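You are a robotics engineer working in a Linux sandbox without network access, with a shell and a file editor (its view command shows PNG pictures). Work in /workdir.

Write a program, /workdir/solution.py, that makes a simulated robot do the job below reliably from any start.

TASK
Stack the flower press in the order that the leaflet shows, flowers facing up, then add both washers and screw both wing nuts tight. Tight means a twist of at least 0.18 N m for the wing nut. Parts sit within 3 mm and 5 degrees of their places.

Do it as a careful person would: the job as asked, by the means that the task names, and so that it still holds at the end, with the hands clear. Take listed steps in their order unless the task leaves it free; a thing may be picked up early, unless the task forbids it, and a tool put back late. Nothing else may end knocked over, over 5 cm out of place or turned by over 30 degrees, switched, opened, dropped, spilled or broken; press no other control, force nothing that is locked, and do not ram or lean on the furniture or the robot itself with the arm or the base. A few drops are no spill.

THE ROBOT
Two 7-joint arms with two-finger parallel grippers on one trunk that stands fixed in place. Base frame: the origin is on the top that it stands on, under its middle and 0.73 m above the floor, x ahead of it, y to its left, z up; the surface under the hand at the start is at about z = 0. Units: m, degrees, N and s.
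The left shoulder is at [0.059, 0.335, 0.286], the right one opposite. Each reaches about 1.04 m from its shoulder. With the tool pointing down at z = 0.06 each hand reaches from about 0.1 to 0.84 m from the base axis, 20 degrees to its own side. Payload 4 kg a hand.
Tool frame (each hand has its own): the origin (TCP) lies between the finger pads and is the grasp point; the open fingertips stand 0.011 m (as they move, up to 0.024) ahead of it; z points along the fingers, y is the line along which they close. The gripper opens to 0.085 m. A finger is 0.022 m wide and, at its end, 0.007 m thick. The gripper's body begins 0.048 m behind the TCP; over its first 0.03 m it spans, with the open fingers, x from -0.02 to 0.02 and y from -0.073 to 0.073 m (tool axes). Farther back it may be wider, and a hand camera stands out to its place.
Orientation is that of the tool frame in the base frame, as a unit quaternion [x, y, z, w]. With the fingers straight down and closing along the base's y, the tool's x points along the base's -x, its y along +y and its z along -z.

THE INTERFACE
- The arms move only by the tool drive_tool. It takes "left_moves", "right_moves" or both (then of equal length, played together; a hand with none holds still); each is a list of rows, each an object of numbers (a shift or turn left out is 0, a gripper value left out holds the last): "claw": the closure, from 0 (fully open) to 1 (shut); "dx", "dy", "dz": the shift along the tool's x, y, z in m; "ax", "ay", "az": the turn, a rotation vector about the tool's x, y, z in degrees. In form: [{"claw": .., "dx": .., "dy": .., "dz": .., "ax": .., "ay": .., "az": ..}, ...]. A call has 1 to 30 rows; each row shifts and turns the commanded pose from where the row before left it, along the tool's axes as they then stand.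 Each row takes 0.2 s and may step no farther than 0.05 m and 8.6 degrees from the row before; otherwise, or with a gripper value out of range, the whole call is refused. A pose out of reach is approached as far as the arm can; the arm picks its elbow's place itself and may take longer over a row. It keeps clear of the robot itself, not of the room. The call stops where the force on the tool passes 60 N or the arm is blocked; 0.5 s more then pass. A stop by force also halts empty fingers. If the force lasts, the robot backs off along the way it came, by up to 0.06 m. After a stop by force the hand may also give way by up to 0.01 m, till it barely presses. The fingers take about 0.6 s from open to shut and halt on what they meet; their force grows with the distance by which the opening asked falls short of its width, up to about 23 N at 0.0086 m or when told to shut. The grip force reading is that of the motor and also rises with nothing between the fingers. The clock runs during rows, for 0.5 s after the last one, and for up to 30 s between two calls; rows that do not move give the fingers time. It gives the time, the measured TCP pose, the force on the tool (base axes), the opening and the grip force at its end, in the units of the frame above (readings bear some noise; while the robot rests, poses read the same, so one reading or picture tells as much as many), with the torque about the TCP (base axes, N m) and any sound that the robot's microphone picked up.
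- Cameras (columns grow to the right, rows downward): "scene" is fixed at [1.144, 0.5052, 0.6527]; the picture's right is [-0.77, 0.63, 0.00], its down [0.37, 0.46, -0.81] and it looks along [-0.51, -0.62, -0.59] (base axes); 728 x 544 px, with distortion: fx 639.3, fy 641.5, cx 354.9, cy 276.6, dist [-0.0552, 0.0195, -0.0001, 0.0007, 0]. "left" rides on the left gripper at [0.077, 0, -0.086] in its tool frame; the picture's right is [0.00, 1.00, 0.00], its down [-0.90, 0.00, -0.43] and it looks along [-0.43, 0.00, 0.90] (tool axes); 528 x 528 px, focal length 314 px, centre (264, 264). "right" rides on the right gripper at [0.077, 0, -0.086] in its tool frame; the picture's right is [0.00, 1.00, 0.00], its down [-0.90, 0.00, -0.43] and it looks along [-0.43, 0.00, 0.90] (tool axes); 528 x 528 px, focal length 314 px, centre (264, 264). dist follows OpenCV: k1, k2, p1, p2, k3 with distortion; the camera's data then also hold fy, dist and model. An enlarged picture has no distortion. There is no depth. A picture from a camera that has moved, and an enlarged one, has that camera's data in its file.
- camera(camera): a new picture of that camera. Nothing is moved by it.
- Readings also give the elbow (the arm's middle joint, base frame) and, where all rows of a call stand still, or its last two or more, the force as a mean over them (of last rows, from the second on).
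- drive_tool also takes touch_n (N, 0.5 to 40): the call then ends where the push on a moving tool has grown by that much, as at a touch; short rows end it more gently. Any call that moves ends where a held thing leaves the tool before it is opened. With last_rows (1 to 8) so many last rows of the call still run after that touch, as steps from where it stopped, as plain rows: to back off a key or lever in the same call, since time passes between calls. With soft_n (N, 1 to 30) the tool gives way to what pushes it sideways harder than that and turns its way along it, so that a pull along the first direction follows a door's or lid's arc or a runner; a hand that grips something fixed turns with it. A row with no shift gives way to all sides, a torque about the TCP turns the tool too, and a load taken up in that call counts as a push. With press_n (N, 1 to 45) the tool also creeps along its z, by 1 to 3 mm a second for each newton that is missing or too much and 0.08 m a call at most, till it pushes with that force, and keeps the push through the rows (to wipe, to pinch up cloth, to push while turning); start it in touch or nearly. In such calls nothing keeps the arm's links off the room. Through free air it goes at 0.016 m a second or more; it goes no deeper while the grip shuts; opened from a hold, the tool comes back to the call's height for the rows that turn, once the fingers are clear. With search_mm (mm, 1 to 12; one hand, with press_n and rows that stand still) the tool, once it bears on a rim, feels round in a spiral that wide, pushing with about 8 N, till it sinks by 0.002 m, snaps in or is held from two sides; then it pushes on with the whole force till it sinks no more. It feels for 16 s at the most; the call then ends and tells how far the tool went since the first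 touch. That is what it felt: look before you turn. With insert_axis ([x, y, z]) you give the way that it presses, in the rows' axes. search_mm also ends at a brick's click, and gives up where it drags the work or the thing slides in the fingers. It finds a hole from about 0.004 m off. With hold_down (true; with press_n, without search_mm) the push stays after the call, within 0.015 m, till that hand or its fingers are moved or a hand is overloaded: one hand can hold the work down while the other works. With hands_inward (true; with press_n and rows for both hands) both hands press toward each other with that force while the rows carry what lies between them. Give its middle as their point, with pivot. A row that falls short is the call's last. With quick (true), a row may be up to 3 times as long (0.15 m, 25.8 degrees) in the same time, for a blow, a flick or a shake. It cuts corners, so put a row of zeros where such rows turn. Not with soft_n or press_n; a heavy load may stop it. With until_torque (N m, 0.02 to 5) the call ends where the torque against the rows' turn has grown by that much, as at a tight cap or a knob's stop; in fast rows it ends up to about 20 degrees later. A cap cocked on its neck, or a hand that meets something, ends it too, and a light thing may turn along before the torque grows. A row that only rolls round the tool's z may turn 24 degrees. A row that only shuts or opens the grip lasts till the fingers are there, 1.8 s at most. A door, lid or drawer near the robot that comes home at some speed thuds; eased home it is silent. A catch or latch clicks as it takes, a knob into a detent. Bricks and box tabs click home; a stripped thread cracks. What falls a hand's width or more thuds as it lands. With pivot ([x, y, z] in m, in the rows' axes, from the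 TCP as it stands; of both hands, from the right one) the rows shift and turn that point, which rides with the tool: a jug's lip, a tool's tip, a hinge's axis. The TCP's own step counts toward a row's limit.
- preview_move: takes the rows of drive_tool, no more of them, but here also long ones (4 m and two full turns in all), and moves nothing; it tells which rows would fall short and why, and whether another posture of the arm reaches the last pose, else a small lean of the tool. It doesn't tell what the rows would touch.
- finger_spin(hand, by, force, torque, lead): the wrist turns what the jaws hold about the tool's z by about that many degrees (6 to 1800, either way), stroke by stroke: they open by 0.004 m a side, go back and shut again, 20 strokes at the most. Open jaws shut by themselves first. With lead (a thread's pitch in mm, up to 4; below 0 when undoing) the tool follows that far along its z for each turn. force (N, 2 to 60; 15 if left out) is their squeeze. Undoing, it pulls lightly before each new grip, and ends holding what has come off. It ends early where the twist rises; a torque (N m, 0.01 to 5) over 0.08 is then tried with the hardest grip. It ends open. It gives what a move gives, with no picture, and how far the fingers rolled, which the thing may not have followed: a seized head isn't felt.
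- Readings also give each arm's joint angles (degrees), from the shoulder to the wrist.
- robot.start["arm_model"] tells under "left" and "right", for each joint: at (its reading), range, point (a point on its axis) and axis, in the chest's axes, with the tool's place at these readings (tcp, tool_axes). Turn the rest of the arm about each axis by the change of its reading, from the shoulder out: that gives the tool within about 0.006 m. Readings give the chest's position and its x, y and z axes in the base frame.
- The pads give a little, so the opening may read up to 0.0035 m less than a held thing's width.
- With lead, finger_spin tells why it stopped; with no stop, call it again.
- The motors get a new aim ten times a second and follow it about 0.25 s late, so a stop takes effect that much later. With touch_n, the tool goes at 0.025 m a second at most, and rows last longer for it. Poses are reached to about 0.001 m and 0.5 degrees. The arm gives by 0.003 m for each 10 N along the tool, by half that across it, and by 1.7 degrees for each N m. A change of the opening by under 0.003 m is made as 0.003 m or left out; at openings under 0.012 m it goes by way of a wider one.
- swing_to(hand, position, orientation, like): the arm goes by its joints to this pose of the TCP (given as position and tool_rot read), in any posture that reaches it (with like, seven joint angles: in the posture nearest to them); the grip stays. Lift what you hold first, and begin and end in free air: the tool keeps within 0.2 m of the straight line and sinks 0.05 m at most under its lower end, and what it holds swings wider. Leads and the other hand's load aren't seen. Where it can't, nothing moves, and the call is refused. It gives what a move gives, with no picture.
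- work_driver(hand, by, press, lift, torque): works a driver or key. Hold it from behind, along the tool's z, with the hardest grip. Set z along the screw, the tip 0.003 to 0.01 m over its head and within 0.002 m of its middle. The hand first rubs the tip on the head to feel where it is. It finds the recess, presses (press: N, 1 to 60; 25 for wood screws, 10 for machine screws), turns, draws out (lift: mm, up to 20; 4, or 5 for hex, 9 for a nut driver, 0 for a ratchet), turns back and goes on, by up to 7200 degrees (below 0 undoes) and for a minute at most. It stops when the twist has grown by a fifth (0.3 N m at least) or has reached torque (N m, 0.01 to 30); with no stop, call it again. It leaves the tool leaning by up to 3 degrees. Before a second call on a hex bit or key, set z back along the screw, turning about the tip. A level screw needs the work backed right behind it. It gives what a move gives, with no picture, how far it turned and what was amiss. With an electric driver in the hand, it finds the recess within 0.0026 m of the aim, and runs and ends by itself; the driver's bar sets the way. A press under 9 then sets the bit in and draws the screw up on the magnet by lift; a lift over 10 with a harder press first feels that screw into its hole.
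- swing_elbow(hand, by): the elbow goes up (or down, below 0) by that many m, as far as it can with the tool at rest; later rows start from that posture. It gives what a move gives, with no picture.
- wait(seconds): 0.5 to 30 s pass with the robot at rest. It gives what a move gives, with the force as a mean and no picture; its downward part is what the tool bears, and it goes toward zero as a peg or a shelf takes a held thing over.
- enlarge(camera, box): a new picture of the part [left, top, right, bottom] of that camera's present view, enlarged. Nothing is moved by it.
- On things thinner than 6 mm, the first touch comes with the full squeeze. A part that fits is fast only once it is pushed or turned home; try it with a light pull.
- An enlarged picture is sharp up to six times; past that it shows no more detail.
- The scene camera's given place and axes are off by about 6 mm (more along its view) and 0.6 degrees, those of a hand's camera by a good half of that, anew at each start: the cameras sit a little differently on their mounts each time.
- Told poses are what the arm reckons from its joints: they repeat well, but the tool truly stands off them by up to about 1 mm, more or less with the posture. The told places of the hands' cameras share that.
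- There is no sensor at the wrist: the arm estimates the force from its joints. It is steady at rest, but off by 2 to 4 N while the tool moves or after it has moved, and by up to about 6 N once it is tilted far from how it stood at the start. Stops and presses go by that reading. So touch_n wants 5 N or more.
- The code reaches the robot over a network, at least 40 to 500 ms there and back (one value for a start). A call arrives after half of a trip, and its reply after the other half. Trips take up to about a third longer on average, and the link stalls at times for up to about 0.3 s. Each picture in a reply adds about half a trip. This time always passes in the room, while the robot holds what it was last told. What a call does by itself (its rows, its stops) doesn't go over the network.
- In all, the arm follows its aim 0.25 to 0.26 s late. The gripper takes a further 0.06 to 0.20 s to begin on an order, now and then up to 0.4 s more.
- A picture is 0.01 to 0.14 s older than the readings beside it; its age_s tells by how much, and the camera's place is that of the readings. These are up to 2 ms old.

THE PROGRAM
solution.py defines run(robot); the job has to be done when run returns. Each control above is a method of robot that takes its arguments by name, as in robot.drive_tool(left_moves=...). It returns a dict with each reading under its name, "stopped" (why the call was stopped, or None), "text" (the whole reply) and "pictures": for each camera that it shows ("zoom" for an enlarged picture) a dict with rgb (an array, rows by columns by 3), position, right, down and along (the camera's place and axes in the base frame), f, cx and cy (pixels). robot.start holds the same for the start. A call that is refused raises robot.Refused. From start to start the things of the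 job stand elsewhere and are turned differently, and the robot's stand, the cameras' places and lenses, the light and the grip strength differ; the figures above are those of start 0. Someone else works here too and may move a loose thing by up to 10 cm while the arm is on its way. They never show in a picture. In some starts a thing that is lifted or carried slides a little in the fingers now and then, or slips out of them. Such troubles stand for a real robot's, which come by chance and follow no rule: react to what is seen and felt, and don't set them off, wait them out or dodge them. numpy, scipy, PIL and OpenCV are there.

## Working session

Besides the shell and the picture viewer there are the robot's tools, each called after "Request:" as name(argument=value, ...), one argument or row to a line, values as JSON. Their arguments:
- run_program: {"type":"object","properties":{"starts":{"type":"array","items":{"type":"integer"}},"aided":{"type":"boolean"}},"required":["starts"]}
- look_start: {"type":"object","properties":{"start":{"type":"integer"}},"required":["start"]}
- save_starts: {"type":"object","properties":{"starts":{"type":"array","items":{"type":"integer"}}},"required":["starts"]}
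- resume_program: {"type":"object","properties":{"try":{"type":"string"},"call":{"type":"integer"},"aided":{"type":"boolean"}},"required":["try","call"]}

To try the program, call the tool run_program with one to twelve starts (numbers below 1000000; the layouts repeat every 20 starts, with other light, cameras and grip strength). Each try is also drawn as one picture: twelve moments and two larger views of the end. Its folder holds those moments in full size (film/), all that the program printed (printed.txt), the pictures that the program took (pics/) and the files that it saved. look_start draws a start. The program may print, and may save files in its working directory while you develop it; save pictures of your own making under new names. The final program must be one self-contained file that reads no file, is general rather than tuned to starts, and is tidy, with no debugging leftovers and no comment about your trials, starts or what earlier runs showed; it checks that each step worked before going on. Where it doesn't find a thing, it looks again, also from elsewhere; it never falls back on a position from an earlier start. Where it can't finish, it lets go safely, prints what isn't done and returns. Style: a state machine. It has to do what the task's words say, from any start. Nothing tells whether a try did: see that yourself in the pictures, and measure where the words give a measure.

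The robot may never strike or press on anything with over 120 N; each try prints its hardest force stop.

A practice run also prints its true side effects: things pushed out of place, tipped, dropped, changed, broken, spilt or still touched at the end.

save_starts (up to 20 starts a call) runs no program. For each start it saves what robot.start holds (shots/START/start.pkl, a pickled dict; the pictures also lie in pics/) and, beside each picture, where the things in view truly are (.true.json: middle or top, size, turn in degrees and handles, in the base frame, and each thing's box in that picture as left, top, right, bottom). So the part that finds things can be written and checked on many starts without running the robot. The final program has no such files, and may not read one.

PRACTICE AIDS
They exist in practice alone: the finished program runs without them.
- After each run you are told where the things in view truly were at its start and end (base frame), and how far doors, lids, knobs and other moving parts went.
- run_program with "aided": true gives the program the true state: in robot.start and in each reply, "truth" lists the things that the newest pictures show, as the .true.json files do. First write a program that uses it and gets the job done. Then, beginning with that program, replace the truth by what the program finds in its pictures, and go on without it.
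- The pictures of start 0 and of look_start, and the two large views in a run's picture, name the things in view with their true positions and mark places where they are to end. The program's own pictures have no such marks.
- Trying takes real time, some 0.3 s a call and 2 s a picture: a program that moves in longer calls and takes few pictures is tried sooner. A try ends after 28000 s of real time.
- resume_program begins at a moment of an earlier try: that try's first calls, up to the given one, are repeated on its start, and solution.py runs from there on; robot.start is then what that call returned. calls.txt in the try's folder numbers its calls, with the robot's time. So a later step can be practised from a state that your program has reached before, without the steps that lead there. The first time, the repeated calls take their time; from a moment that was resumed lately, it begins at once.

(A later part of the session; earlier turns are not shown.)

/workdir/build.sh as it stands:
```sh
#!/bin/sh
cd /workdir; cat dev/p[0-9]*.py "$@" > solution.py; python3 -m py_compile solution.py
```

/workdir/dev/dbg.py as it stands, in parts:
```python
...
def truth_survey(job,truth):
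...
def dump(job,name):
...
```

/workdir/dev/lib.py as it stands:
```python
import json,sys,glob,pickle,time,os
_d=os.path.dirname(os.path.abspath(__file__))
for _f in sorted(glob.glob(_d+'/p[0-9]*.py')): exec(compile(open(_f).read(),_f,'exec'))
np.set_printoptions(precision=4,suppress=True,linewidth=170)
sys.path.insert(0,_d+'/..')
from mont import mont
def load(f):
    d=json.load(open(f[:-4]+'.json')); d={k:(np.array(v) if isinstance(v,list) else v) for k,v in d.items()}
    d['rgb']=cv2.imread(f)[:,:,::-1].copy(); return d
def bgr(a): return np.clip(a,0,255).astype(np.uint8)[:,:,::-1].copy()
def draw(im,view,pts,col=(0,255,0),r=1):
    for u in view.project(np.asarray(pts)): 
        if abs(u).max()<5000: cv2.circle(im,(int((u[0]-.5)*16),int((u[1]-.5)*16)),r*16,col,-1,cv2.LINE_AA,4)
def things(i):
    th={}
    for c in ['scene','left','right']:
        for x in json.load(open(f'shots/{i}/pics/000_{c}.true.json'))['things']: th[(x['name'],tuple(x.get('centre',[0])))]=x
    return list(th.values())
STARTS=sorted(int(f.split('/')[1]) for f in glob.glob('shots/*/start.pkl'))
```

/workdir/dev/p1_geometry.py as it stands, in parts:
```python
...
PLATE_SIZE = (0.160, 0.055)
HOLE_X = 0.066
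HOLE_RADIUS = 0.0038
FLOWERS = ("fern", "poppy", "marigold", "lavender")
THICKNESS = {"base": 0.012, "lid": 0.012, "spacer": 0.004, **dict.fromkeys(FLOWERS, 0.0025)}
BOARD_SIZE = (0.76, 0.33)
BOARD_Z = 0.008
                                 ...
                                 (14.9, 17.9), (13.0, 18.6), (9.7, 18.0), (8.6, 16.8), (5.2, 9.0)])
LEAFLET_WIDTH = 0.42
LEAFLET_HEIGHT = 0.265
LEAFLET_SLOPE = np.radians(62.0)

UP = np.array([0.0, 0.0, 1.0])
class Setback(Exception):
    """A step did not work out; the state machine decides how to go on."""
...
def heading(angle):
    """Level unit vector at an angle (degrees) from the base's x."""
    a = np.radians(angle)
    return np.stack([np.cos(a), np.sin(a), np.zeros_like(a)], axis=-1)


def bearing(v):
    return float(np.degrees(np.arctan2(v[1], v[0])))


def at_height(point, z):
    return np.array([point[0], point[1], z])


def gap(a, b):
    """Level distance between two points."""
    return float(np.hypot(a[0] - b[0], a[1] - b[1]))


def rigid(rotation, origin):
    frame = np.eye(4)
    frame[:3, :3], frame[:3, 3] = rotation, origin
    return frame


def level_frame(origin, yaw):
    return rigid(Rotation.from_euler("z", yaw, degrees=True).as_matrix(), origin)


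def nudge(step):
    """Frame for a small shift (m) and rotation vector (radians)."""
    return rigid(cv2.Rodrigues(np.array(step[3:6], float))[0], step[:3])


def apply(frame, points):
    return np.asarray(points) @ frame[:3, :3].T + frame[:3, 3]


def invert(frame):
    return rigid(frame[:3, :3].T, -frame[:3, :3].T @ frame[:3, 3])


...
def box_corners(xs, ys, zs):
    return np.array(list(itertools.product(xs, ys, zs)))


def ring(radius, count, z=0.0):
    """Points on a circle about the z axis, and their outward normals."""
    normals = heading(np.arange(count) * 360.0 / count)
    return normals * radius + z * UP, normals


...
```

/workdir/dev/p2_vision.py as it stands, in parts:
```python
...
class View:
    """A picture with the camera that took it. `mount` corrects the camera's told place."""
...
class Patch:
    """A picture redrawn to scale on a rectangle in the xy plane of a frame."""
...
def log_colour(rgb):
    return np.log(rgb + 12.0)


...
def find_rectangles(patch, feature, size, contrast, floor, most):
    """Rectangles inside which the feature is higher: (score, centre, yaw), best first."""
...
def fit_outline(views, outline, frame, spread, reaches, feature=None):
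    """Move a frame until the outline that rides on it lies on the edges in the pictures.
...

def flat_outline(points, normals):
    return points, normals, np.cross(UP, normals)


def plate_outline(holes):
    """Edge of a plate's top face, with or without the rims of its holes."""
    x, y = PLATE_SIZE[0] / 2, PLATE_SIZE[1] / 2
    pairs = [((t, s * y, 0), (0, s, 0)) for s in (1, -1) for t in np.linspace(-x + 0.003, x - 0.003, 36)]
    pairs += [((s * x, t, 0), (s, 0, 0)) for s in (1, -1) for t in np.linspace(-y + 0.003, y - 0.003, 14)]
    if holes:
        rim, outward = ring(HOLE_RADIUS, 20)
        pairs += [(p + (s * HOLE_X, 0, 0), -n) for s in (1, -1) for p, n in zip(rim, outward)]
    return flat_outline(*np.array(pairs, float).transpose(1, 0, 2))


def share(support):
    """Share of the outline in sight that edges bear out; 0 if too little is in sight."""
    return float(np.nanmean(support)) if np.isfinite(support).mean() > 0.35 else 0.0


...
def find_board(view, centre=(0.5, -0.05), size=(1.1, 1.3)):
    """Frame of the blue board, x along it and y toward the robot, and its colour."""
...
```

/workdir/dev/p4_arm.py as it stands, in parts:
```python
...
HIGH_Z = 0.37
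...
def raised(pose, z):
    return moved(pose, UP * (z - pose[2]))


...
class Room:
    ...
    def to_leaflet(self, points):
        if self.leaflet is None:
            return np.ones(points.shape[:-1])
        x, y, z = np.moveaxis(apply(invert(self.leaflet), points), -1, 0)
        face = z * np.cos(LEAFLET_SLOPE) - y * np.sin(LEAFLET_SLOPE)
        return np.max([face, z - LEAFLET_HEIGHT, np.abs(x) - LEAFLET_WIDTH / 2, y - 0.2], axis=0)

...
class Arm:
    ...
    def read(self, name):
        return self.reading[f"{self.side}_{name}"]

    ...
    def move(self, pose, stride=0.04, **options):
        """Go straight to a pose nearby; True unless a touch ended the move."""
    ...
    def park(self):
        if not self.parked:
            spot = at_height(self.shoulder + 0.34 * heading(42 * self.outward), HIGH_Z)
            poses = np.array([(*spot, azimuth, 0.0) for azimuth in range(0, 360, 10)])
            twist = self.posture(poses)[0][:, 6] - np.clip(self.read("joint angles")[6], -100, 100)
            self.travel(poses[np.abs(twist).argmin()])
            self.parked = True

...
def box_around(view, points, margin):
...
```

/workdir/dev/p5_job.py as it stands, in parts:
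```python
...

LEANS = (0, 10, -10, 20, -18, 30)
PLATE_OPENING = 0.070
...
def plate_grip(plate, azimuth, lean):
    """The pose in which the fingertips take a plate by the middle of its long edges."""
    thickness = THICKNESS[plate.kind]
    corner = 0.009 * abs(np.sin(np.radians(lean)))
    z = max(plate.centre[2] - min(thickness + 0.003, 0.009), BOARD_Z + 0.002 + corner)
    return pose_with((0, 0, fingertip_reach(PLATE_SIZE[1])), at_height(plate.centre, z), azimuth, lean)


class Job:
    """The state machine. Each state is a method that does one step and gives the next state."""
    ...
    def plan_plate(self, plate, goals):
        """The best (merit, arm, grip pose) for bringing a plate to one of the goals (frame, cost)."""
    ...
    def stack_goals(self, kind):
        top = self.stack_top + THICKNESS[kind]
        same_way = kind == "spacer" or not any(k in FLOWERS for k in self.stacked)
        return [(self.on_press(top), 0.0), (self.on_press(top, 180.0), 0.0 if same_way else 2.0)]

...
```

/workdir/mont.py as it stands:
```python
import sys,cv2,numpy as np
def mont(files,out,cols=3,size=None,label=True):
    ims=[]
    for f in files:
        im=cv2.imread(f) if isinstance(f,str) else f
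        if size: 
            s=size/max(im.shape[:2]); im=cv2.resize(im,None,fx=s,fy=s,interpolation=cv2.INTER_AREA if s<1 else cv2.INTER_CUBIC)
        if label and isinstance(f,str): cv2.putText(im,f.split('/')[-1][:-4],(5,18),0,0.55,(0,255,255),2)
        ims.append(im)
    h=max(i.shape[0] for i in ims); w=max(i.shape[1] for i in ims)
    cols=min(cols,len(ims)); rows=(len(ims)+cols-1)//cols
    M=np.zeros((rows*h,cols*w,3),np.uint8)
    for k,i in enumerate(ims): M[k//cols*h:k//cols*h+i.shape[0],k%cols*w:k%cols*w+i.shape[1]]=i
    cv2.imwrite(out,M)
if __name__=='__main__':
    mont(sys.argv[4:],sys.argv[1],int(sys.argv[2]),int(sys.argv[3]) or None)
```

View /workdir/v/a.png

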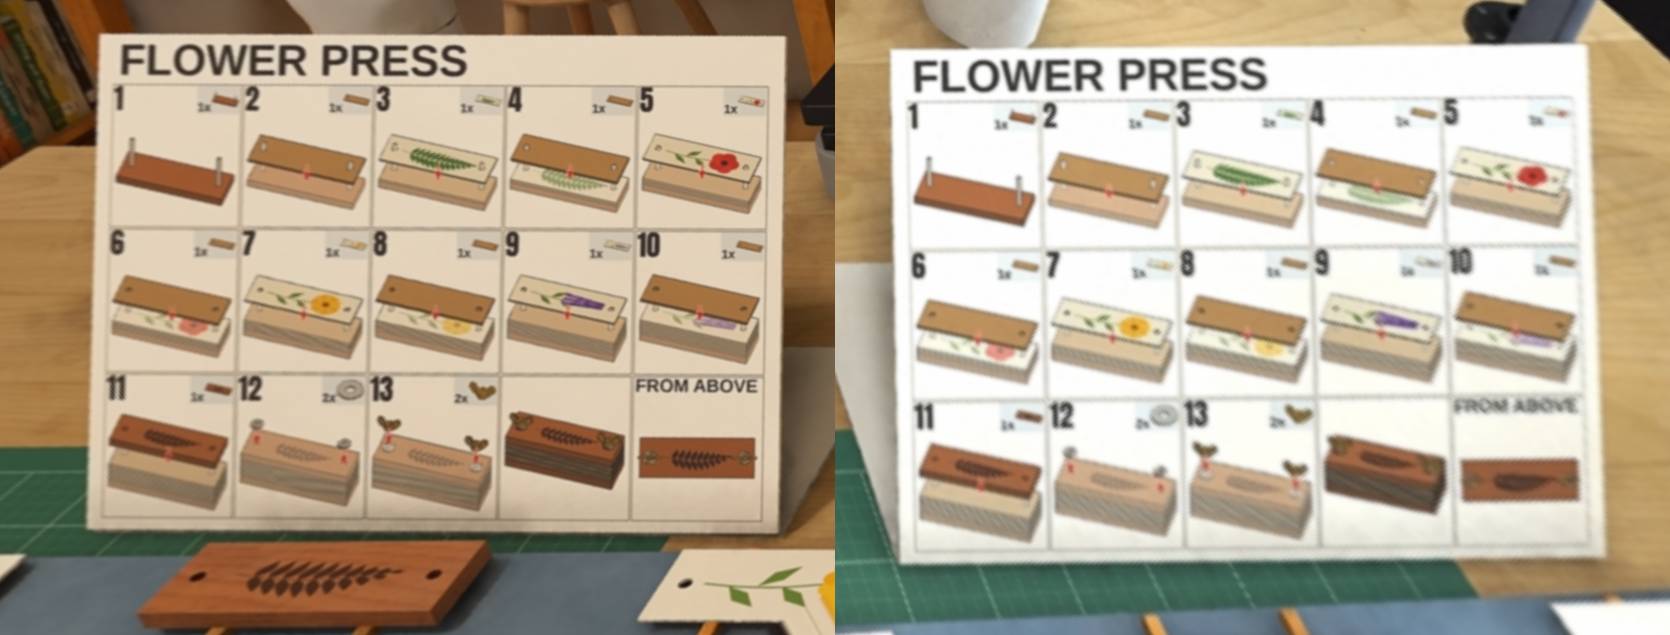

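```bash
cd /workdir; python3 - <<'E'
s=open('dev/p1_geometry.py').read()
s=s.replace("LEAFLET_WIDTH = 0.42\nLEAFLET_HEIGHT = 0.265\nLEAFLET_SLOPE = np.radians(62.0)\n","LEAFLET_SIZE = (0.420, 0.297)\nLEAFLET_SLOPE = np.radians(62.0)\nLEAFLET_CELL = (0.081, 0.0863)\n")
open('dev/p1_geometry.py','w').write(s)
s=open('dev/p4_arm.py').read()
s=s.replace("z - LEAFLET_HEIGHT, np.abs(x) - LEAFLET_WIDTH / 2, y - 0.2]","z - top, np.abs(x) - LEAFLET_SIZE[0] / 2, y - 0.2]").replace("        face = z * np.cos(LEAFLET_SLOPE) - y * np.sin(LEAFLET_SLOPE)\n","        face, top = z * np.cos(LEAFLET_SLOPE) - y * np.sin(LEAFLET_SLOPE), LEAFLET_SIZE[1] * np.sin(LEAFLET_SLOPE)\n")
open('dev/p4_arm.py','w').write(s)
s=open('dev/p2_vision.py').read()
a=s.index('def plate_outline'); b=s.index('def share')
s=s[:a]+'''def rectangle_outline(size, hole_places=()):
    """Edge of a rectangle about the origin, and the rims of the holes in it."""
    x, y = size[0] / 2, size[1] / 2
    pairs = [((t * x, s * y, 0), (0, s, 0)) for s in (1, -1) for t in np.linspace(-0.96, 0.96, 36)]
    pairs += [((s * x, t * y, 0), (s, 0, 0)) for s in (1, -1) for t in np.linspace(-0.9, 0.9, 16)]
    pairs += [(p + (place, 0, 0), -n) for place in hole_places for p, n in zip(*ring(HOLE_RADIUS, 20))]
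    points, normals = np.array(pairs, float).transpose(1, 0, 2)
    return points, normals, np.cross(UP, normals)


def plate_outline(holes):
    return rectangle_outline(PLATE_SIZE, (HOLE_X, -HOLE_X) if holes else ())


'''+s[b:]
a=s.index('def flat_outline'); b=s.index('def rectangle_outline'); s=s[:a]+s[b:]
s+='''

def whiteness(rgb):
    return log_colour(rgb).min(-1)


def leaflet_sheet(leaflet):
    """Frame in the middle of the printed sheet, from the frame at the middle of its foot."""
    return leaflet @ nudge([0, 0, 0, LEAFLET_SLOPE, 0, 0]) @ level_frame((0, LEAFLET_SIZE[1] / 2, 0), 0.0)


def fit_leaflet(view, leaflet, spread, reaches):
    sheet = leaflet_sheet(np.eye(4))
    points, normals, tangents = rectangle_outline(LEAFLET_SIZE)
    outline = apply(sheet, points), normals @ sheet[:3, :3].T, tangents @ sheet[:3, :3].T
    frame, support = fit_outline([view], outline, leaflet, spread, reaches, whiteness)
    return frame, share(support)


def find_leaflet(view, board):
    """Frame of the leaflet, which stands along the edge of the board that is nearer to the robot."""
    fits = []
    for distance in (0.01, 0.05):
        foot = board @ level_frame((0, BOARD_SIZE[1] / 2 + distance, -BOARD_Z), 0.0)
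        patch = Patch(view, leaflet_sheet(foot), (0.9, 0.45), 0.004)
        for _, centre, _ in find_rectangles(patch, whiteness, LEAFLET_SIZE, 0.25, 0.25, 1):
            eye = view.frame[:3, 3]
            centre = eye + (centre - eye) * (eye[2] - patch.frame[2, 3]) / (eye[2] - centre[2])
            guess = rigid(foot[:3, :3], foot[:3, 3] + centre - patch.frame[:3, 3])
            fits.append(fit_leaflet(view, guess, (0.04, 0.04, 0.01, 0.01, 0.01, 0.08), (0.03, 0.02, 0.01, 0.005)))
    frame, support = max(fits, key=lambda fit: fit[1], default=(None, 0.0))
    return frame, support
'''
open('dev/p2_vision.py','w').write(s)
E
cat > t.py <<'E'
exec(open('dev/lib.py').read().replace('__file__',"'dev/lib.py'"))
ims=[]
for i in STARTS:
    v=View(load(f'shots/{i}/pics/000_scene.png')); b=find_board(v); t=time.time(); f,s=find_leaflet(v,b); t=time.time()-t
    L=[x for x in things(i) if 'leaflet' in x['name']]
    e=''
    if L and f is not None:
        L=L[0]; T=level_frame(at_height(L['centre'],0)+0.0965*heading(L['yaw']-90),L['yaw']); d=invert(T)@f; e=((d[:3,3]*1000).round(),round(bearing(d[:3,0]),1))
    print(i,round(s,2),round(t,2),e,None if f is None else (invert(b)@f)[:2,3])
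    if f is not None: ims.append(bgr(Patch(v,leaflet_sheet(f),(0.46,0.33),0.002).rgb[::-1]))
while len(ims)%7: ims.append(ims[0]*0)
cv2.imwrite('v/a.png',np.vstack([np.hstack(ims[k:k+7]) for k in range(0,len(ims),7)]))
E
python3 t.py
```

```text
0 0.99 0.55 (array([16.,  1., 25.]), -1.5) [0.0441 0.1671]
1 0.86 0.55 (array([-13., -10.,  27.]), 0.9) [0.0318 0.1819]
2 0.8 0.54  [0.0272 0.1828]
3 0.82 0.56  [0.0557 0.2037]
4 0.99 0.54 (array([-18., -15.,  23.]), 1.0) [-0.018   0.1786]
5 1.0 0.56 (array([  9., -14.,  10.]), 0.8) [-0.1182  0.1924]
6 0.9 0.55  [-0.0304  0.1765]
7 0.89 0.56 (array([-9., -8., 11.]), 1.1) [-0.0343  0.1751]
8 0.69 0.57 (array([ -0., -21.,  13.]), 1.8) [-0.0009  0.1778]
9 0.99 0.56 (array([ -7., -19.,  19.]), 1.5) [-0.0299  0.1853]
10 0.97 0.56 (array([-14.,  -5.,  21.]), 1.4) [-0.0357  0.1742]
11 0.98 0.55 (array([-15., -15.,  30.]), 0.7) [-0.058   0.1677]
12 0.95 0.54 (array([-3., -6., 15.]), -0.2) [-0.048   0.1941]
14 0.9 0.55 (array([-7., -7., 17.]), 1.0) [0.0364 0.1909]
15 1.0 0.55  [-0.0537  0.1771]
16 0.96 0.56 (array([4., 1., 6.]), 1.2) [-0.0777  0.1909]
17 0.87 0.56 (array([-1., -8., 22.]), 1.2) [0.006  0.1696]
18 0.92 0.55  [0.0818 0.193 ]
19 0.9 0.54  [-0.0075  0.1814]
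20 0.87 0.55 (array([-17., -12.,  10.]), 0.3) [0.0208 0.1844]
21 0.96 0.54 (array([-21., -17.,  18.]), 0.6) [0.0202 0.1865]
22 0.88 0.54  [0.0568 0.1822]
23 0.88 0.56 (array([  2., -12.,   9.]), -1.2) [0.0523 0.1935]
33 1.0 0.55  [-0.0677  0.181 ]
36 0.91 0.55 (array([ -5., -14.,  16.]), 1.4) [-0.0875  0.1829]
40 0.97 0.56 (array([ 18., -10.,   5.]), -0.8) [0.0216 0.186 ]
1002 0.9 0.57  [0.0458 0.1875]
```

View /workdir/v/a.png

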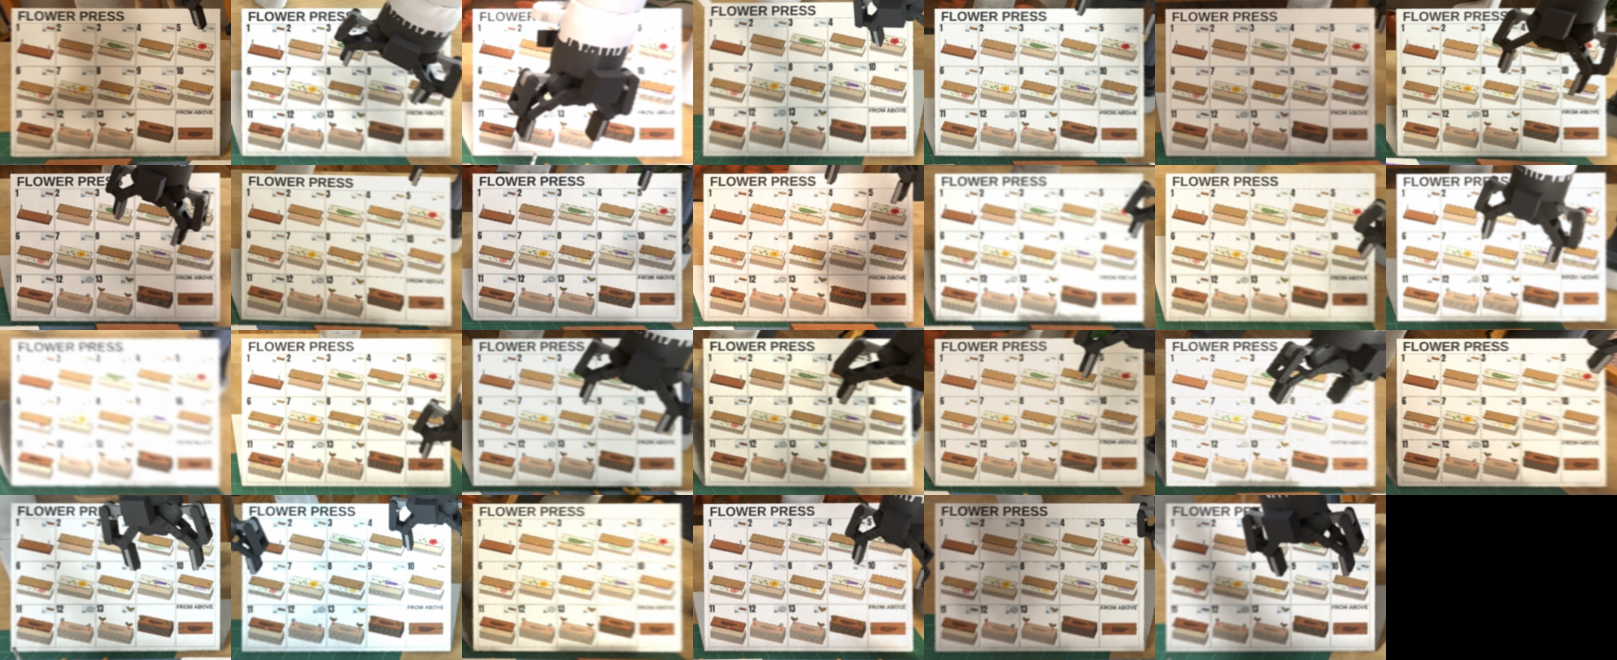

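```bash
cd /workdir; cat > t.py <<'E'
exec(open('dev/lib.py').read().replace('__file__',"'dev/lib.py'"))
data=[]
for i in STARTS:
    L=[x for x in things(i) if 'leaflet' in x['name']]
    if not L: continue
    L=L[0]; T=level_frame(at_height(L['centre'],0)+0.0965*heading(L['yaw']-90),L['yaw'])
    v=View(load(f'shots/{i}/pics/000_scene.png')); f,s=find_leaflet(v,find_board(v))
    if s>0.88: data.append((v,T,f))
for sl,h,w in ((62,.297,.42),(60,.297,.42),(58,.297,.42),(60,.303,.42),(62,.303,.42),(60,.306,.424),(62,.303,.424),(58,.309,.424),(60,.302,.424)):
    LEAFLET_SLOPE=np.radians(sl); LEAFLET_SIZE=(w,h); E=[]
    for v,T,f in data:
        g,s=fit_leaflet(v,f,(0.04,0.04,0.04,0.03,0.03,0.08),(0.01,0.005)); d=invert(T)@g; E.append([*d[:3,3]*1000,*np.degrees(cv2.Rodrigues(d[:3,:3])[0].ravel())])
    print(sl,h,w,np.mean(E,0).round(1),np.std(E,0).round(1))
E
python3 t.py
```

```text
62 0.297 0.42 [ -3.4 -10.1  16.5  -2.6   0.6   0.6] [11.9  6.5  7.5  0.6  0.7  0.8]
60 0.297 0.42 [ -3.3 -10.1  16.5  -0.7   0.5   0.5] [11.8  6.6  7.5  0.7  0.7  0.8]
58 0.297 0.42 [ -3.1 -10.1  16.5   1.2   0.5   0.5] [11.7  6.6  7.5  0.7  0.7  0.8]
60 0.303 0.42 [ 1.7  1.5  3.   0.2 -0.2 -0.3] [7.1 6.5 7.1 0.4 0.3 0.3]
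62 0.303 0.42 [ 1.6  1.5  3.  -1.8 -0.2 -0.3] [7.1 6.5 7.1 0.3 0.3 0.3]
60 0.306 0.424 [ 1.1 -0.2  7.  -0.9  0.4  0.2] [ 9.5 12.8 13.   1.2  1.1  0.9]
62 0.303 0.424 [ 2.6  2.4  1.9 -2.2  0.2  0.1] [6.8 6.6 7.7 0.4 0.4 0.4]
58 0.309 0.424 [-1.3 -3.2 10.3  0.8  0.8  0.5] [11.5 15.5 12.6  1.1  1.4  1.2]
60 0.302 0.424 [ 1.8  0.4  4.2 -0.4  0.3  0.2] [7.3 6.5 7.8 0.5 0.5 0.5]
```

```bash
cd /workdir; sed -i 's/^LEAFLET_SIZE = .*/LEAFLET_SIZE = (0.420, 0.3035)/; s/^LEAFLET_SLOPE = .*/LEAFLET_SLOPE = np.radians(60.0)/' dev/p1_geometry.py
python3 - <<'E'
s=open('dev/p2_vision.py').read()
s=s.replace("    return frame, support\n","    if support < 0.6:\n        raise Setback(\"the leaflet is not in sight\")\n    return frame\n")
open('dev/p2_vision.py','w').write(s)
E
cat > dev/e4.py <<'E'
def run(robot):
    job=Job(robot)
    for a in job.arms: a.move(raised(a.pose,HIGH_Z))
    for a in job.arms: a.park()
    r=robot.camera(camera='scene'); sv=View(r['pictures']['scene']); job.room.board=b=find_board(sv)
    truth_survey(job,r['truth']); job.room.leaflet=find_leaflet(sv,b)
    for s in (1,-1): robot.enlarge(camera='scene',box=box_around(sv,apply(b,box_corners((-s*0.09,s*0.39),(-0.17,0.17),[0])),0.01))
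    robot.enlarge(camera='scene',box=box_around(sv,apply(leaflet_sheet(job.room.leaflet),box_corners((-0.21,0.21),(-0.152,0.152),[0])),0.015))
    state=job.take_plate
    while state:
        state=state()
    dump(job,'job.pkl')
E
./build.sh dev/dbg.py dev/e4.py
```

```text
(no output)
```

Request:
run_program(
  starts=[1],
  aided=true,
)

```text
start 1: the program crashed; ended at 338 s after 252 calls; force stops 0; side effects: none; picture: runs/008_start1/film.png
truly, at the start (base frame, m): press base middle [0.548, 0.053, 0.041], turned 135.0 degrees; cardboard spacer middle [0.829, -0.048, 0.017], turned 133.0 degrees; fern blotter middle [0.387, 0.274, 0.016], turned 136.0 degrees; cardboard spacer middle [0.327, 0.214, 0.017], turned 134.0 degrees; poppy blotter middle [0.769, -0.108, 0.016], turned 133.0 degrees; cardboard spacer middle [0.709, -0.168, 0.017], turned 136.0 degrees; marigold blotter middle [0.267, 0.154, 0.016], turned 134.0 degrees; cardboard spacer middle [0.447, 0.334, 0.017], turned 133.0 degrees; lavender blotter middle [0.649, -0.228, 0.016], turned 136.0 degrees; cardboard spacer middle [0.638, 0.143, 0.017], turned 134.0 degrees; press lid middle [0.46, -0.015, 0.021], turned 134.0 degrees; washer middle [0.686, 0.0, 0.016], turned 135.0 degrees; washer middle [0.495, 0.191, 0.016], turned 135.0 degrees; wing nut middle [0.579, -0.119, 0.015], turned 120.0 degrees; wing nut middle [0.432, 0.098, 0.015], turned 96.0 degrees; flower press leaflet middle [0.314, -0.117, 0.133], turned 133.0 degrees
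truly, at the end (base frame, m): press base middle [0.549, 0.052, 0.041], turned 135.0 degrees; cardboard spacer middle [0.829, -0.048, 0.017], turned 133.0 degrees; fern blotter middle [0.549, 0.052, 0.027], turned 135.0 degrees; cardboard spacer middle [0.549, 0.052, 0.024], turned 135.0 degrees; cardboard spacer middle [0.549, 0.052, 0.03], turned 135.0 degrees; marigold blotter middle [0.549, 0.052, 0.04], turned 135.0 degrees; cardboard spacer middle [0.551, 0.052, 0.043], turned 135.0 degrees; lavender blotter middle [0.55, 0.051, 0.046], turned 135.0 degrees; cardboard spacer middle [0.55, 0.051, 0.037], turned 135.0 degrees; press lid middle [0.46, -0.015, 0.021], turned 134.0 degrees; washer middle [0.686, 0.0, 0.016], turned 135.0 degrees; washer middle [0.495, 0.191, 0.016], turned 135.0 degrees; wing nut middle [0.58, -0.121, 0.015], turned 120.0 degrees; wing nut middle [0.432, 0.096, 0.015], turned 96.0 degrees; blue project board middle [0.548, 0.053, 0.008], turned 135.0 degrees; flower press leaflet middle [0.314, -0.117, 0.133], turned 133.0 degrees
 0.334   0.032 313.      0.   ]
   plate [-0.338 -0.128 -0.422] -0.328 1.0
gripped l t 283.4 p [0.4488 0.3329 0.0328] [-47.5   0.2] err [ 2.1 -1.   1.6] F [0.2, 0.8, 3.5] T [-0.01, 0.18, 0.07] w 0.0547 22.8 sw -10 q [ 12.  37.  17. 118. -23.  28.  70.] 
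   press [-0.921  0.595] -0.114
   in hand [-1.142 -1.359  0.578] [ 0.399  0.175 -0.49 ] 0.974
above l t 295.6 p [0.548  0.0513 0.095 ] [-45.    0.7] err [ 2.  -0.9  2. ] F [1.5, -0.1, -0.8] T [0.1, 0.35, 0.13] w 0.0547 22.4 sw -16 q [ 42.  46.  22.  80. -20.  57.  30.] 
entered l t 298.1 p [0.5476 0.052  0.0865] [-45.    0.7] err [ 1.7 -0.7  1.8] F [1.3, -0.8, -0.7] T [0.12, 0.27, 0.03] w 0.0547 23.5 sw -15 q [ 42.  47.  22.  80. -20.  56.  30.] 
   entered [-0.012 -0.015  0.041] [-0.115 -0.146  0.006] 1.0
down l t 300.4 p [0.55   0.0517 0.0616] [-45.    0.7] err [ 2.1 -0.2  1.5] F [1.5, -0.6, 0.6] T [0.26, 0.21, -0.03] w 0.0547 23.1 sw -16 q [ 42.  50.  23.  81. -22.  54.  32.] 
   laid [-2.349 -1.07   1.112] [ 0.307 -0.257 -0.13 ] 0.951
   take lavender right [  0.649  -0.228   0.032 136.      0.   ]
   plate [-0.281 -0.506  0.095] 0.387 0.972
gripped r t 318.1 p [ 0.6488 -0.2297  0.0325] [136.2   0.1] err [ 0.1 -1.2  0.8] F [-0.2, -2.2, -1.3] T [0.29, -0.01, -0.07] w 0.0547 22.8 sw -3 q [ 12.  55.   5.  71.  -5.  54. 130.] 
   press [ 1.924 -1.611] 0.08
   in hand [-0.169  1.036  0.018] [-0.166 -0.3   -0.165] 1.0
above r t 330.2 p [0.5508 0.0513 0.0951] [134.4   0.1] err [ 1.5 -0.2  1.3] F [-1.7, -1.4, -1.6] T [0.02, -0.16, -0.12] w 0.0547 22.9 sw -3 q [ 40.  53.   5.  62.  -5.  65. 100.] 
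entered r t 332.6 p [0.5495 0.051  0.0863] [134.9   0.1] err [ 0.7 -0.2  1. ] F [-1.1, -2.0, 0.0] T [0.25, -0.09, 0.05] w 0.0547 22.9 sw -3 q [ 40.  54.   5.  63.  -5.  64. 100.] 
   entered [ 0.266 -0.072  0.013] [ 0.625 -0.023 -0.004] 0.936
down r t 334.8 p [0.5499 0.0507 0.0647] [134.9   0.1] err [-0.2 -0.3  0.6] F [-0.6, -0.3, -1.0] T [0.09, -0.12, -0.13] w 0.0547 22.8 sw -4 q [ 40.  55.   6.  64.  -6.  61. 101.] 
   laid [-0.427 -0.366  1.859] [0.067 0.264 0.022] 0.958
Traceback (most recent call last):
  File "solution.py", line 1098, in run
    state=state()
  File "solution.py", line 965, in take_plate
    raise Setback(f"the {kind} is out of reach")
<run_path>.Setback: the spacer is out of reach
```

```bash
cd /workdir; cut -c1-150 runs/008_start1/printed.txt | grep -v '^entered' | head -72; ls runs/008_start1 | head -30 | tr '\n' ' '
```

```text
   calibrated right [ 0.442 -3.537 -7.339] [ 0.142 -0.056 -0.031] 0.1 8 [0.548 0.053] 134.92
   take spacer right [  0.327   0.214   0.032 134.      0.   ]
   plate [ 0.127 -0.365 -0.411] -0.121 1.0
gripped r t 51.0 p [0.3262 0.2131 0.0296] [134.3  -0.1] err [-0.9 -0.5 -1.6] F [-0.3, -1.4, 2.9] T [0.17, -0.01, -0.07] w 0.0547 22.6 sw 8 q [60. 56. 
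   press [-0.121 -0.238] -0.012
   in hand [-0.641  1.107 -2.845] [0.224 0.033 0.346] 0.987
above r t 61.3 p [0.5475 0.0531 0.0938] [134.9   0.5] err [ 0.3 -0.  -2. ] F [-1.8, -1.9, -1.5] T [0.29, -0.29, -0.07] w 0.0547 22.6 sw 9 q [ 34.  54.
   entered [ 0.027 -0.021 -0.034] [ 0.477 -0.232 -0.004] 0.987
down r t 66.8 p [0.5478 0.0531 0.0409] [134.8   0.5] err [ 0.3 -0.1  0.2] F [-2.4, -0.1, 1.8] T [-0.17, -0.26, -0.06] w 0.0547 23.0 sw 9 q [34. 58. -9
   laid [ 0.647 -0.504  1.766] [-0.06   0.699  0.295] 0.931
   take fern right [  0.387   0.274   0.032 136.      0.   ]
   plate [ 0.32  -0.167 -0.069] 0.371 0.958
gripped r t 78.7 p [0.3867 0.2737 0.0301] [136.3  -0. ] err [-0.6 -0.1 -1.4] F [1.3, -1.0, -0.1] T [0.07, 0.07, -0.01] w 0.0547 23.0 sw 10 q [59. 68. 
   press [-0.204  0.219] 0.009
   in hand [-0.188  0.601 -0.1  ] [ 0.81  -0.214 -0.059] 1.0
above r t 91.4 p [0.5483 0.0533 0.0921] [135.    0.1] err [ 0.8  0.3 -1.7] F [-1.5, -0.3, -2.6] T [-0.04, -0.17, -0.02] w 0.0547 22.8 sw 8 q [34. 54. 
   entered [-0.067  0.005  0.105] [ 0.148 -0.022 -0.01 ] 0.961
down r t 97.0 p [0.5477 0.0536 0.0453] [135.    0.1] err [0. 0. 0.] F [-1.0, -1.6, 0.3] T [0.21, -0.19, 0.1] w 0.0547 22.7 sw 8 q [34. 57. -9. 64.  8.
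   laid [ 0.134 -0.195  1.93 ] [-0.018  0.137  0.073] 0.958
   take spacer right [  0.709  -0.168   0.032 136.      0.   ]
   plate [-0.044 -0.396 -0.565] 0.38 1.0
gripped r t 110.7 p [ 0.7086 -0.1685  0.0309] [136.6   0.3] err [-0.4 -0.1 -0.1] F [-0.5, -3.2, -1.3] T [0.34, -0.07, -0.13] w 0.0547 22.9 sw 10 q [ 1
   press [ 0.168 -0.242] -0.002
   in hand [-0.091  0.39  -3.714] [ 0.787 -0.681  0.102] 0.962
above r t 121.3 p [0.5475 0.0527 0.0969] [135.1  -0. ] err [-0.6 -0.3 -0.5] F [-0.4, -1.9, -3.6] T [0.06, -0.1, -0.26] w 0.0547 22.6 sw 9 q [34. 53. -
   entered [-0.073 -0.017  0.001] [-0.108 -0.274  0.067] 0.987
down r t 126.6 p [0.5473 0.0531 0.0483] [135.1  -0.2] err [-0.4  0.2  0.6] F [0.9, -1.9, 2.0] T [0.28, -0.06, -0.05] w 0.0547 22.6 sw 9 q [34. 57. -9.
   laid [0.588 0.784 1.599] [-0.074  0.533  0.183] 0.91
   take poppy right [  0.762  -0.101   0.031 313.     30.   ]
   plate [ 0.052  0.092 -0.321] 0.007 1.0
gripped r t 142.2 p [ 0.7621 -0.1009  0.0319] [-46.8  30. ] err [-0.3 -0.2  0.4] F [0.3, -2.4, 3.6] T [-0.04, 0.26, -0.03] w 0.0547 22.8 sw -47 q [ 44
   press [-0.084  0.519] 0.155
   in hand [-0.198  0.078 -0.644] [-0.182  0.59   0.076] 1.0
above r t 153.9 p [0.5407 0.0601 0.0947] [-44.8  29.5] err [-0.7 -0.5 -0.8] F [-1.0, -1.4, -1.1] T [-0.18, -0.14, 0.16] w 0.0547 23.0 sw -45 q [ 75.  
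   entered [ 0.174 -0.011  0.103] [-0.086  0.025 -0.019] 1.0
down r t 159.2 p [0.54   0.0599 0.0538] [-44.7  29.5] err [0. 0. 0.] F [1.1, -3.0, 2.1] T [0.04, 0.44, 0.14] w 0.0547 23.3 sw -47 q [ 75.  68.  53.  6
   laid [0.255 0.309 1.952] [-0.158  0.056  0.091] 0.944
   calibrated left [-3.124 -0.7    2.462] [-0.116 -0.104 -0.036] 0.131 8 [0.547 0.053] 134.72
   take spacer left [  0.638   0.143   0.032 314.      0.   ]
   plate [-0.624  0.193 -0.48 ] -0.278 1.0
gripped l t 204.8 p [0.6387 0.143  0.0335] [-46.4   0. ] err [ 1.3 -0.2  2.4] F [1.6, 0.7, -0.2] T [0.1, 0.47, 0.02] w 0.0547 23.1 sw -10 q [ 24.  56.
   press [-0.272 -0.092] 0.072
   in hand [ 0.525 -1.267  0.218] [ 0.513  0.026 -0.152] 0.975
above l t 217.6 p [0.5474 0.0512 0.0962] [-45.3   0.3] err [1.4 0.  2.5] F [1.3, 1.1, 0.5] T [-0.02, 0.37, 0.24] w 0.0547 23.0 sw -10 q [ 38.  46.  16
   entered [ 0.003 -0.047 -0.133] [ 0.232  0.042 -0.018] 1.0
down l t 223.3 p [0.5483 0.0515 0.055 ] [-45.3   0.3] err [ 0.7 -0.3  1.4] F [1.6, -0.7, 0.5] T [0.21, 0.21, 0.0] w 0.0547 22.1 sw -10 q [ 38.  49.  1
   laid [-1.334 -0.376  1.244] [ 0.223 -0.327 -0.115] 0.944
   take marigold right [  0.267   0.154   0.032 134.      0.   ]
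   plate [-0.229 -0.618 -0.124] -0.075 0.986
gripped r t 246.4 p [0.2671 0.1528 0.0326] [133.9   0.1] err [ 0.3 -0.6  1.1] F [0.6, -1.3, -0.7] T [0.11, 0.12, -0.07] w 0.0547 22.9 sw 4 q [64. 48. 
   press [ 1.534 -0.778] 0.12
   in hand [-0.367  0.331  0.29 ] [ 0.337  0.088 -0.045] 1.0
above r t 259.0 p [0.5484 0.0519 0.0944] [135.    0.3] err [-0.2 -0.7  0.8] F [0.3, -2.8, 0.1] T [0.43, -0.07, -0.02] w 0.0547 22.6 sw 5 q [36. 54. -5
   entered [0.072 0.079 0.039] [-0.515 -0.195  0.011] 0.987
down r t 263.9 p [0.5486 0.0526 0.0585] [135.    0.3] err [-0.2  0.4  0.8] F [-1.5, -0.8, -0.8] T [0.04, -0.19, 0.09] w 0.0547 22.2 sw 4 q [36. 56. -3
   laid [ 0.629 -0.133  1.834] [0.258 0.368 0.056] 0.938
   take spacer left [  0.447   0.334   0.032 313.      0.   ]
   plate [-0.338 -0.128 -0.422] -0.328 1.0
gripped l t 283.4 p [0.4488 0.3329 0.0328] [-47.5   0.2] err [ 2.1 -1.   1.6] F [0.2, 0.8, 3.5] T [-0.01, 0.18, 0.07] w 0.0547 22.8 sw -10 q [ 12.  37
   press [-0.921  0.595] -0.114
   in hand [-1.142 -1.359  0.578] [ 0.399  0.175 -0.49 ] 0.974
above l t 295.6 p [0.548  0.0513 0.095 ] [-45.    0.7] err [ 2.  -0.9  2. ] F [1.5, -0.1, -0.8] T [0.1, 0.35, 0.13] w 0.0547 22.4 sw -16 q [ 42.  46. 
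   entered [-0.012 -0.015  0.041] [-0.115 -0.146  0.006] 1.0
down l t 300.4 p [0.55   0.0517 0.0616] [-45.    0.7] err [ 2.1 -0.2  1.5] F [1.5, -0.6, 0.6] T [0.26, 0.21, -0.03] w 0.0547 23.1 sw -16 q [ 42.  50. 
   laid [-2.349 -1.07   1.112] [ 0.307 -0.257 -0.13 ] 0.951
   take lavender right [  0.649  -0.228   0.032 136.      0.   ]
   plate [-0.281 -0.506  0.095] 0.387 0.972
gripped r t 318.1 p [ 0.6488 -0.2297  0.0325] [136.2   0.1] err [ 0.1 -1.2  0.8] F [-0.2, -2.2, -1.3] T [0.29, -0.01, -0.07] w 0.0547 22.8 sw -3 q [ 1
   press [ 1.924 -1.611] 0.08
   in hand [-0.169  1.036  0.018] [-0.166 -0.3   -0.165] 1.0
above r t 330.2 p [0.5508 0.0513 0.0951] [134.4   0.1] err [ 1.5 -0.2  1.3] F [-1.7, -1.4, -1.6] T [0.02, -0.16, -0.12] w 0.0547 22.9 sw -3 q [ 40.  5
   entered [ 0.266 -0.072  0.013] [ 0.625 -0.023 -0.004] 0.936
calls.txt film film.png fit001.jpg fit002.jpg fit003.jpg fit004.jpg fit005.jpg fit006.jpg fit007.jpg fit008.jpg fit009.jpg fit010.jpg fit011.jpg fit012.jpg fit013.jpg fit014.jpg fit015.jpg fit016.jpg fit017.jpg fit018.jpg fit019.jpg fit020.jpg fit021.jpg fit022.jpg fit023.jpg fit024.jpg fit025.jpg fit026.jpg fit027.jpg 
```

```bash
cd /workdir; sed -i 's/THICKNESS = {"base": 0.012/THICKNESS = {"base": 0.014/' dev/p1_geometry.py
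python3 - <<'E'
s=open('dev/p5_job.py').read()
s=s.replace("z = max(plate.centre[2] - min(thickness + 0.003, 0.009), BOARD_Z + 0.002 + corner)","z = max(plate.centre[2] - min(thickness + 0.0045, 0.0095), BOARD_Z + 0.0025 + corner)")
s=s.replace("LEANS = (0, 10, -10, 20, -18, 30)","LEANS = (0, 10, -10, 20, -18, 28, 36, 44)")
open('dev/p5_job.py','w').write(s)
E
cat >> dev/lib.py <<'E'
exec(open(_d+'/dbg.py').read())
def layout(i):
    """offline Job for layout i, from the saved truth"""
    i=33 if i==13 else i
    class R: start=pickle.load(open(f'shots/{i}/start.pkl','rb'))
    job=Job(R); T=things(i)
    for k in STARTS:
        if k%20==i%20 and k!=i: T=T+[t for t in things(k) if not any(t['name']==u['name'] and gap(t.get('centre',[9,9]),u.get('centre',[0,0]))<0.01 for u in T)]
    truth_survey(job,[t for t in T if any(w in t['name'] for w in ('press','spacer','blotter','washer','nut')) and 'centre' in t])
    v=View(R.start['pictures']['scene']); job.room.board=find_board(v)
    if job.room.leaflet is None: job.room.leaflet=find_leaflet(v,job.room.board)
    return job
E
sed -i "s#^_d=.*#_d='/workdir/dev'#" dev/lib.py
cat > t.py <<'E'
exec(open('dev/lib.py').read())
for i in range(20):
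    job=layout(i); out=[]
    if job.room.press is None: print(i,'no base'); continue
    for kind in job.order:
        plans=[(*job.plan_plate(p,job.stack_goals(kind)),p) for p in job.plates if p.kind==kind]
        if not plans: out.append(kind[:3]+':?'); job.stacked.append(kind); continue
        m,arm,g,p=max(plans,key=lambda x:x[0])
        out.append('%s:%s'%(kind[:3],'NONE' if arm is None else '%s%d(%.1f)'%(arm.side[0],g[4],m)))
        job.plates=[q for q in job.plates if q is not p]; job.stacked.append(kind)
    print(i,' '.join(out))
E
time python3 t.py
```

```text
0 spa:r0(0.7) fer:l28(0.2) spa:r10(0.5) pop:r0(0.7) spa:r0(0.1) mar:r0(0.5) spa:r20(-0.0) lav:r0(0.7) spa:l28(-0.2) lid:r0(0.3)
1 spa:r0(0.7) fer:r10(0.5) spa:r0(0.7) pop:r28(-0.1) spa:l0(0.7) mar:r0(0.0) spa:l0(0.6) lav:r0(0.7) spa:NONE lid:l0(0.7)
2 spa:l0(0.7) fer:l0(0.7) spa:r0(0.7) pop:r0(0.7) spa:l0(0.7) mar:r10(-0.1) spa:l10(0.5) lav:l20(0.4) spa:r0(0.5) lid:l20(0.4)
3 spa:r0(0.7) fer:l20(0.4) spa:r10(0.5) pop:r0(0.7) spa:r0(0.1) mar:r0(0.7) spa:r20(-0.0) lav:r0(0.7) spa:l28(-0.2) lid:r0(0.7)
4 spa:r0(0.7) fer:r0(0.7) spa:r0(0.7) pop:r0(0.7) spa:l0(0.7) mar:r0(0.7) spa:l-10(0.4) lav:r0(0.7) spa:NONE lid:l0(0.4)
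5 spa:r0(0.7) fer:r0(0.6) spa:l0(0.7) pop:r10(0.2) spa:r0(0.6) mar:r0(0.7) spa:l-10(0.4) lav:r0(0.7) spa:l28(0.2) lid:l0(0.4)
6 spa:l0(0.7) fer:l-18(0.3) spa:r0(0.4) pop:r10(-0.1) spa:r0(0.4) mar:r0(0.7) spa:l-10(0.3) lav:r0(0.7) spa:NONE lid:l0(0.2)
7 spa:r0(0.7) fer:r0(0.6) spa:r0(0.6) pop:r10(0.2) spa:r0(0.2) mar:r0(0.7) spa:r10(-0.1) lav:r0(0.3) spa:l28(-0.4) lid:l0(0.1)
8 spa:r0(0.7) fer:r10(0.5) spa:r0(0.7) pop:r28(0.2) spa:l0(0.2) mar:r0(0.7) spa:l-18(-0.4) lav:r0(0.7) spa:NONE lid:l0(0.0)
9 spa:r0(0.7) fer:r10(0.4) spa:r0(0.7) pop:r20(0.2) spa:l0(0.7) mar:r0(0.7) spa:l-10(0.4) lav:r0(0.7) spa:l36(-0.3) lid:r0(0.6)
10 spa:r0(0.7) fer:r0(0.6) spa:l0(0.7) pop:r10(0.2) spa:r0(0.6) mar:r0(0.7) spa:l-10(0.4) lav:r0(0.3) spa:NONE lid:r0(0.3)
11 spa:r0(0.7) fer:r0(0.6) spa:l0(0.7) pop:r10(0.2) spa:r0(0.6) mar:r0(0.7) spa:l-10(0.4) lav:r36(-0.6) spa:NONE lid:l0(0.2)
12 spa:r0(0.7) fer:l-18(0.3) spa:l0(0.7) pop:r0(0.7) spa:r0(0.6) mar:r0(0.7) spa:l-10(0.4) lav:r0(0.1) spa:NONE lid:l0(0.7)
13 spa:r0(0.7) fer:r0(0.5) spa:l0(0.7) pop:r0(0.1) spa:r0(0.5) mar:r0(0.6) spa:l-10(0.4) lav:r0(0.3) spa:NONE lid:NONE
14 spa:r0(0.7) fer:r0(0.6) spa:l0(0.7) pop:r10(0.2) spa:r0(0.6) mar:r0(0.2) spa:l-10(0.4) lav:r0(0.7) spa:NONE lid:l0(0.7)
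15 spa:r0(0.7) fer:l-18(0.3) spa:r0(0.7) pop:r20(0.1) spa:l0(0.7) mar:r0(0.7) spa:l-10(0.4) lav:r0(0.7) spa:NONE lid:l0(0.7)
16 spa:r0(0.7) fer:r0(0.3) spa:r0(0.7) pop:r0(0.5) spa:l0(0.7) mar:r0(0.7) spa:l10(0.2) lav:r0(0.3) spa:l-18(0.0) lid:l0(0.7)
17 spa:r0(0.7) fer:r0(0.4) spa:r0(0.7) pop:r0(0.3) spa:l0(0.7) mar:r0(0.6) spa:l-18(0.3) lav:r0(0.7) spa:NONE lid:l0(0.7)
18 spa:r0(0.7) fer:r0(0.7) spa:r0(0.7) pop:r0(0.7) spa:l0(0.7) mar:l0(0.0) spa:r0(0.6) lav:r0(0.7) spa:l28(0.2) lid:r0(0.7)
19 spa:r0(0.7) fer:r0(0.4) spa:l0(0.7) pop:r0(0.3) spa:r0(0.7) mar:r0(0.7) spa:l-18(0.3) lav:r0(0.7) spa:r20(-0.3) lid:l0(0.7)
real	0m27.944s
user	0m32.267s
sys	0m1.064s
```

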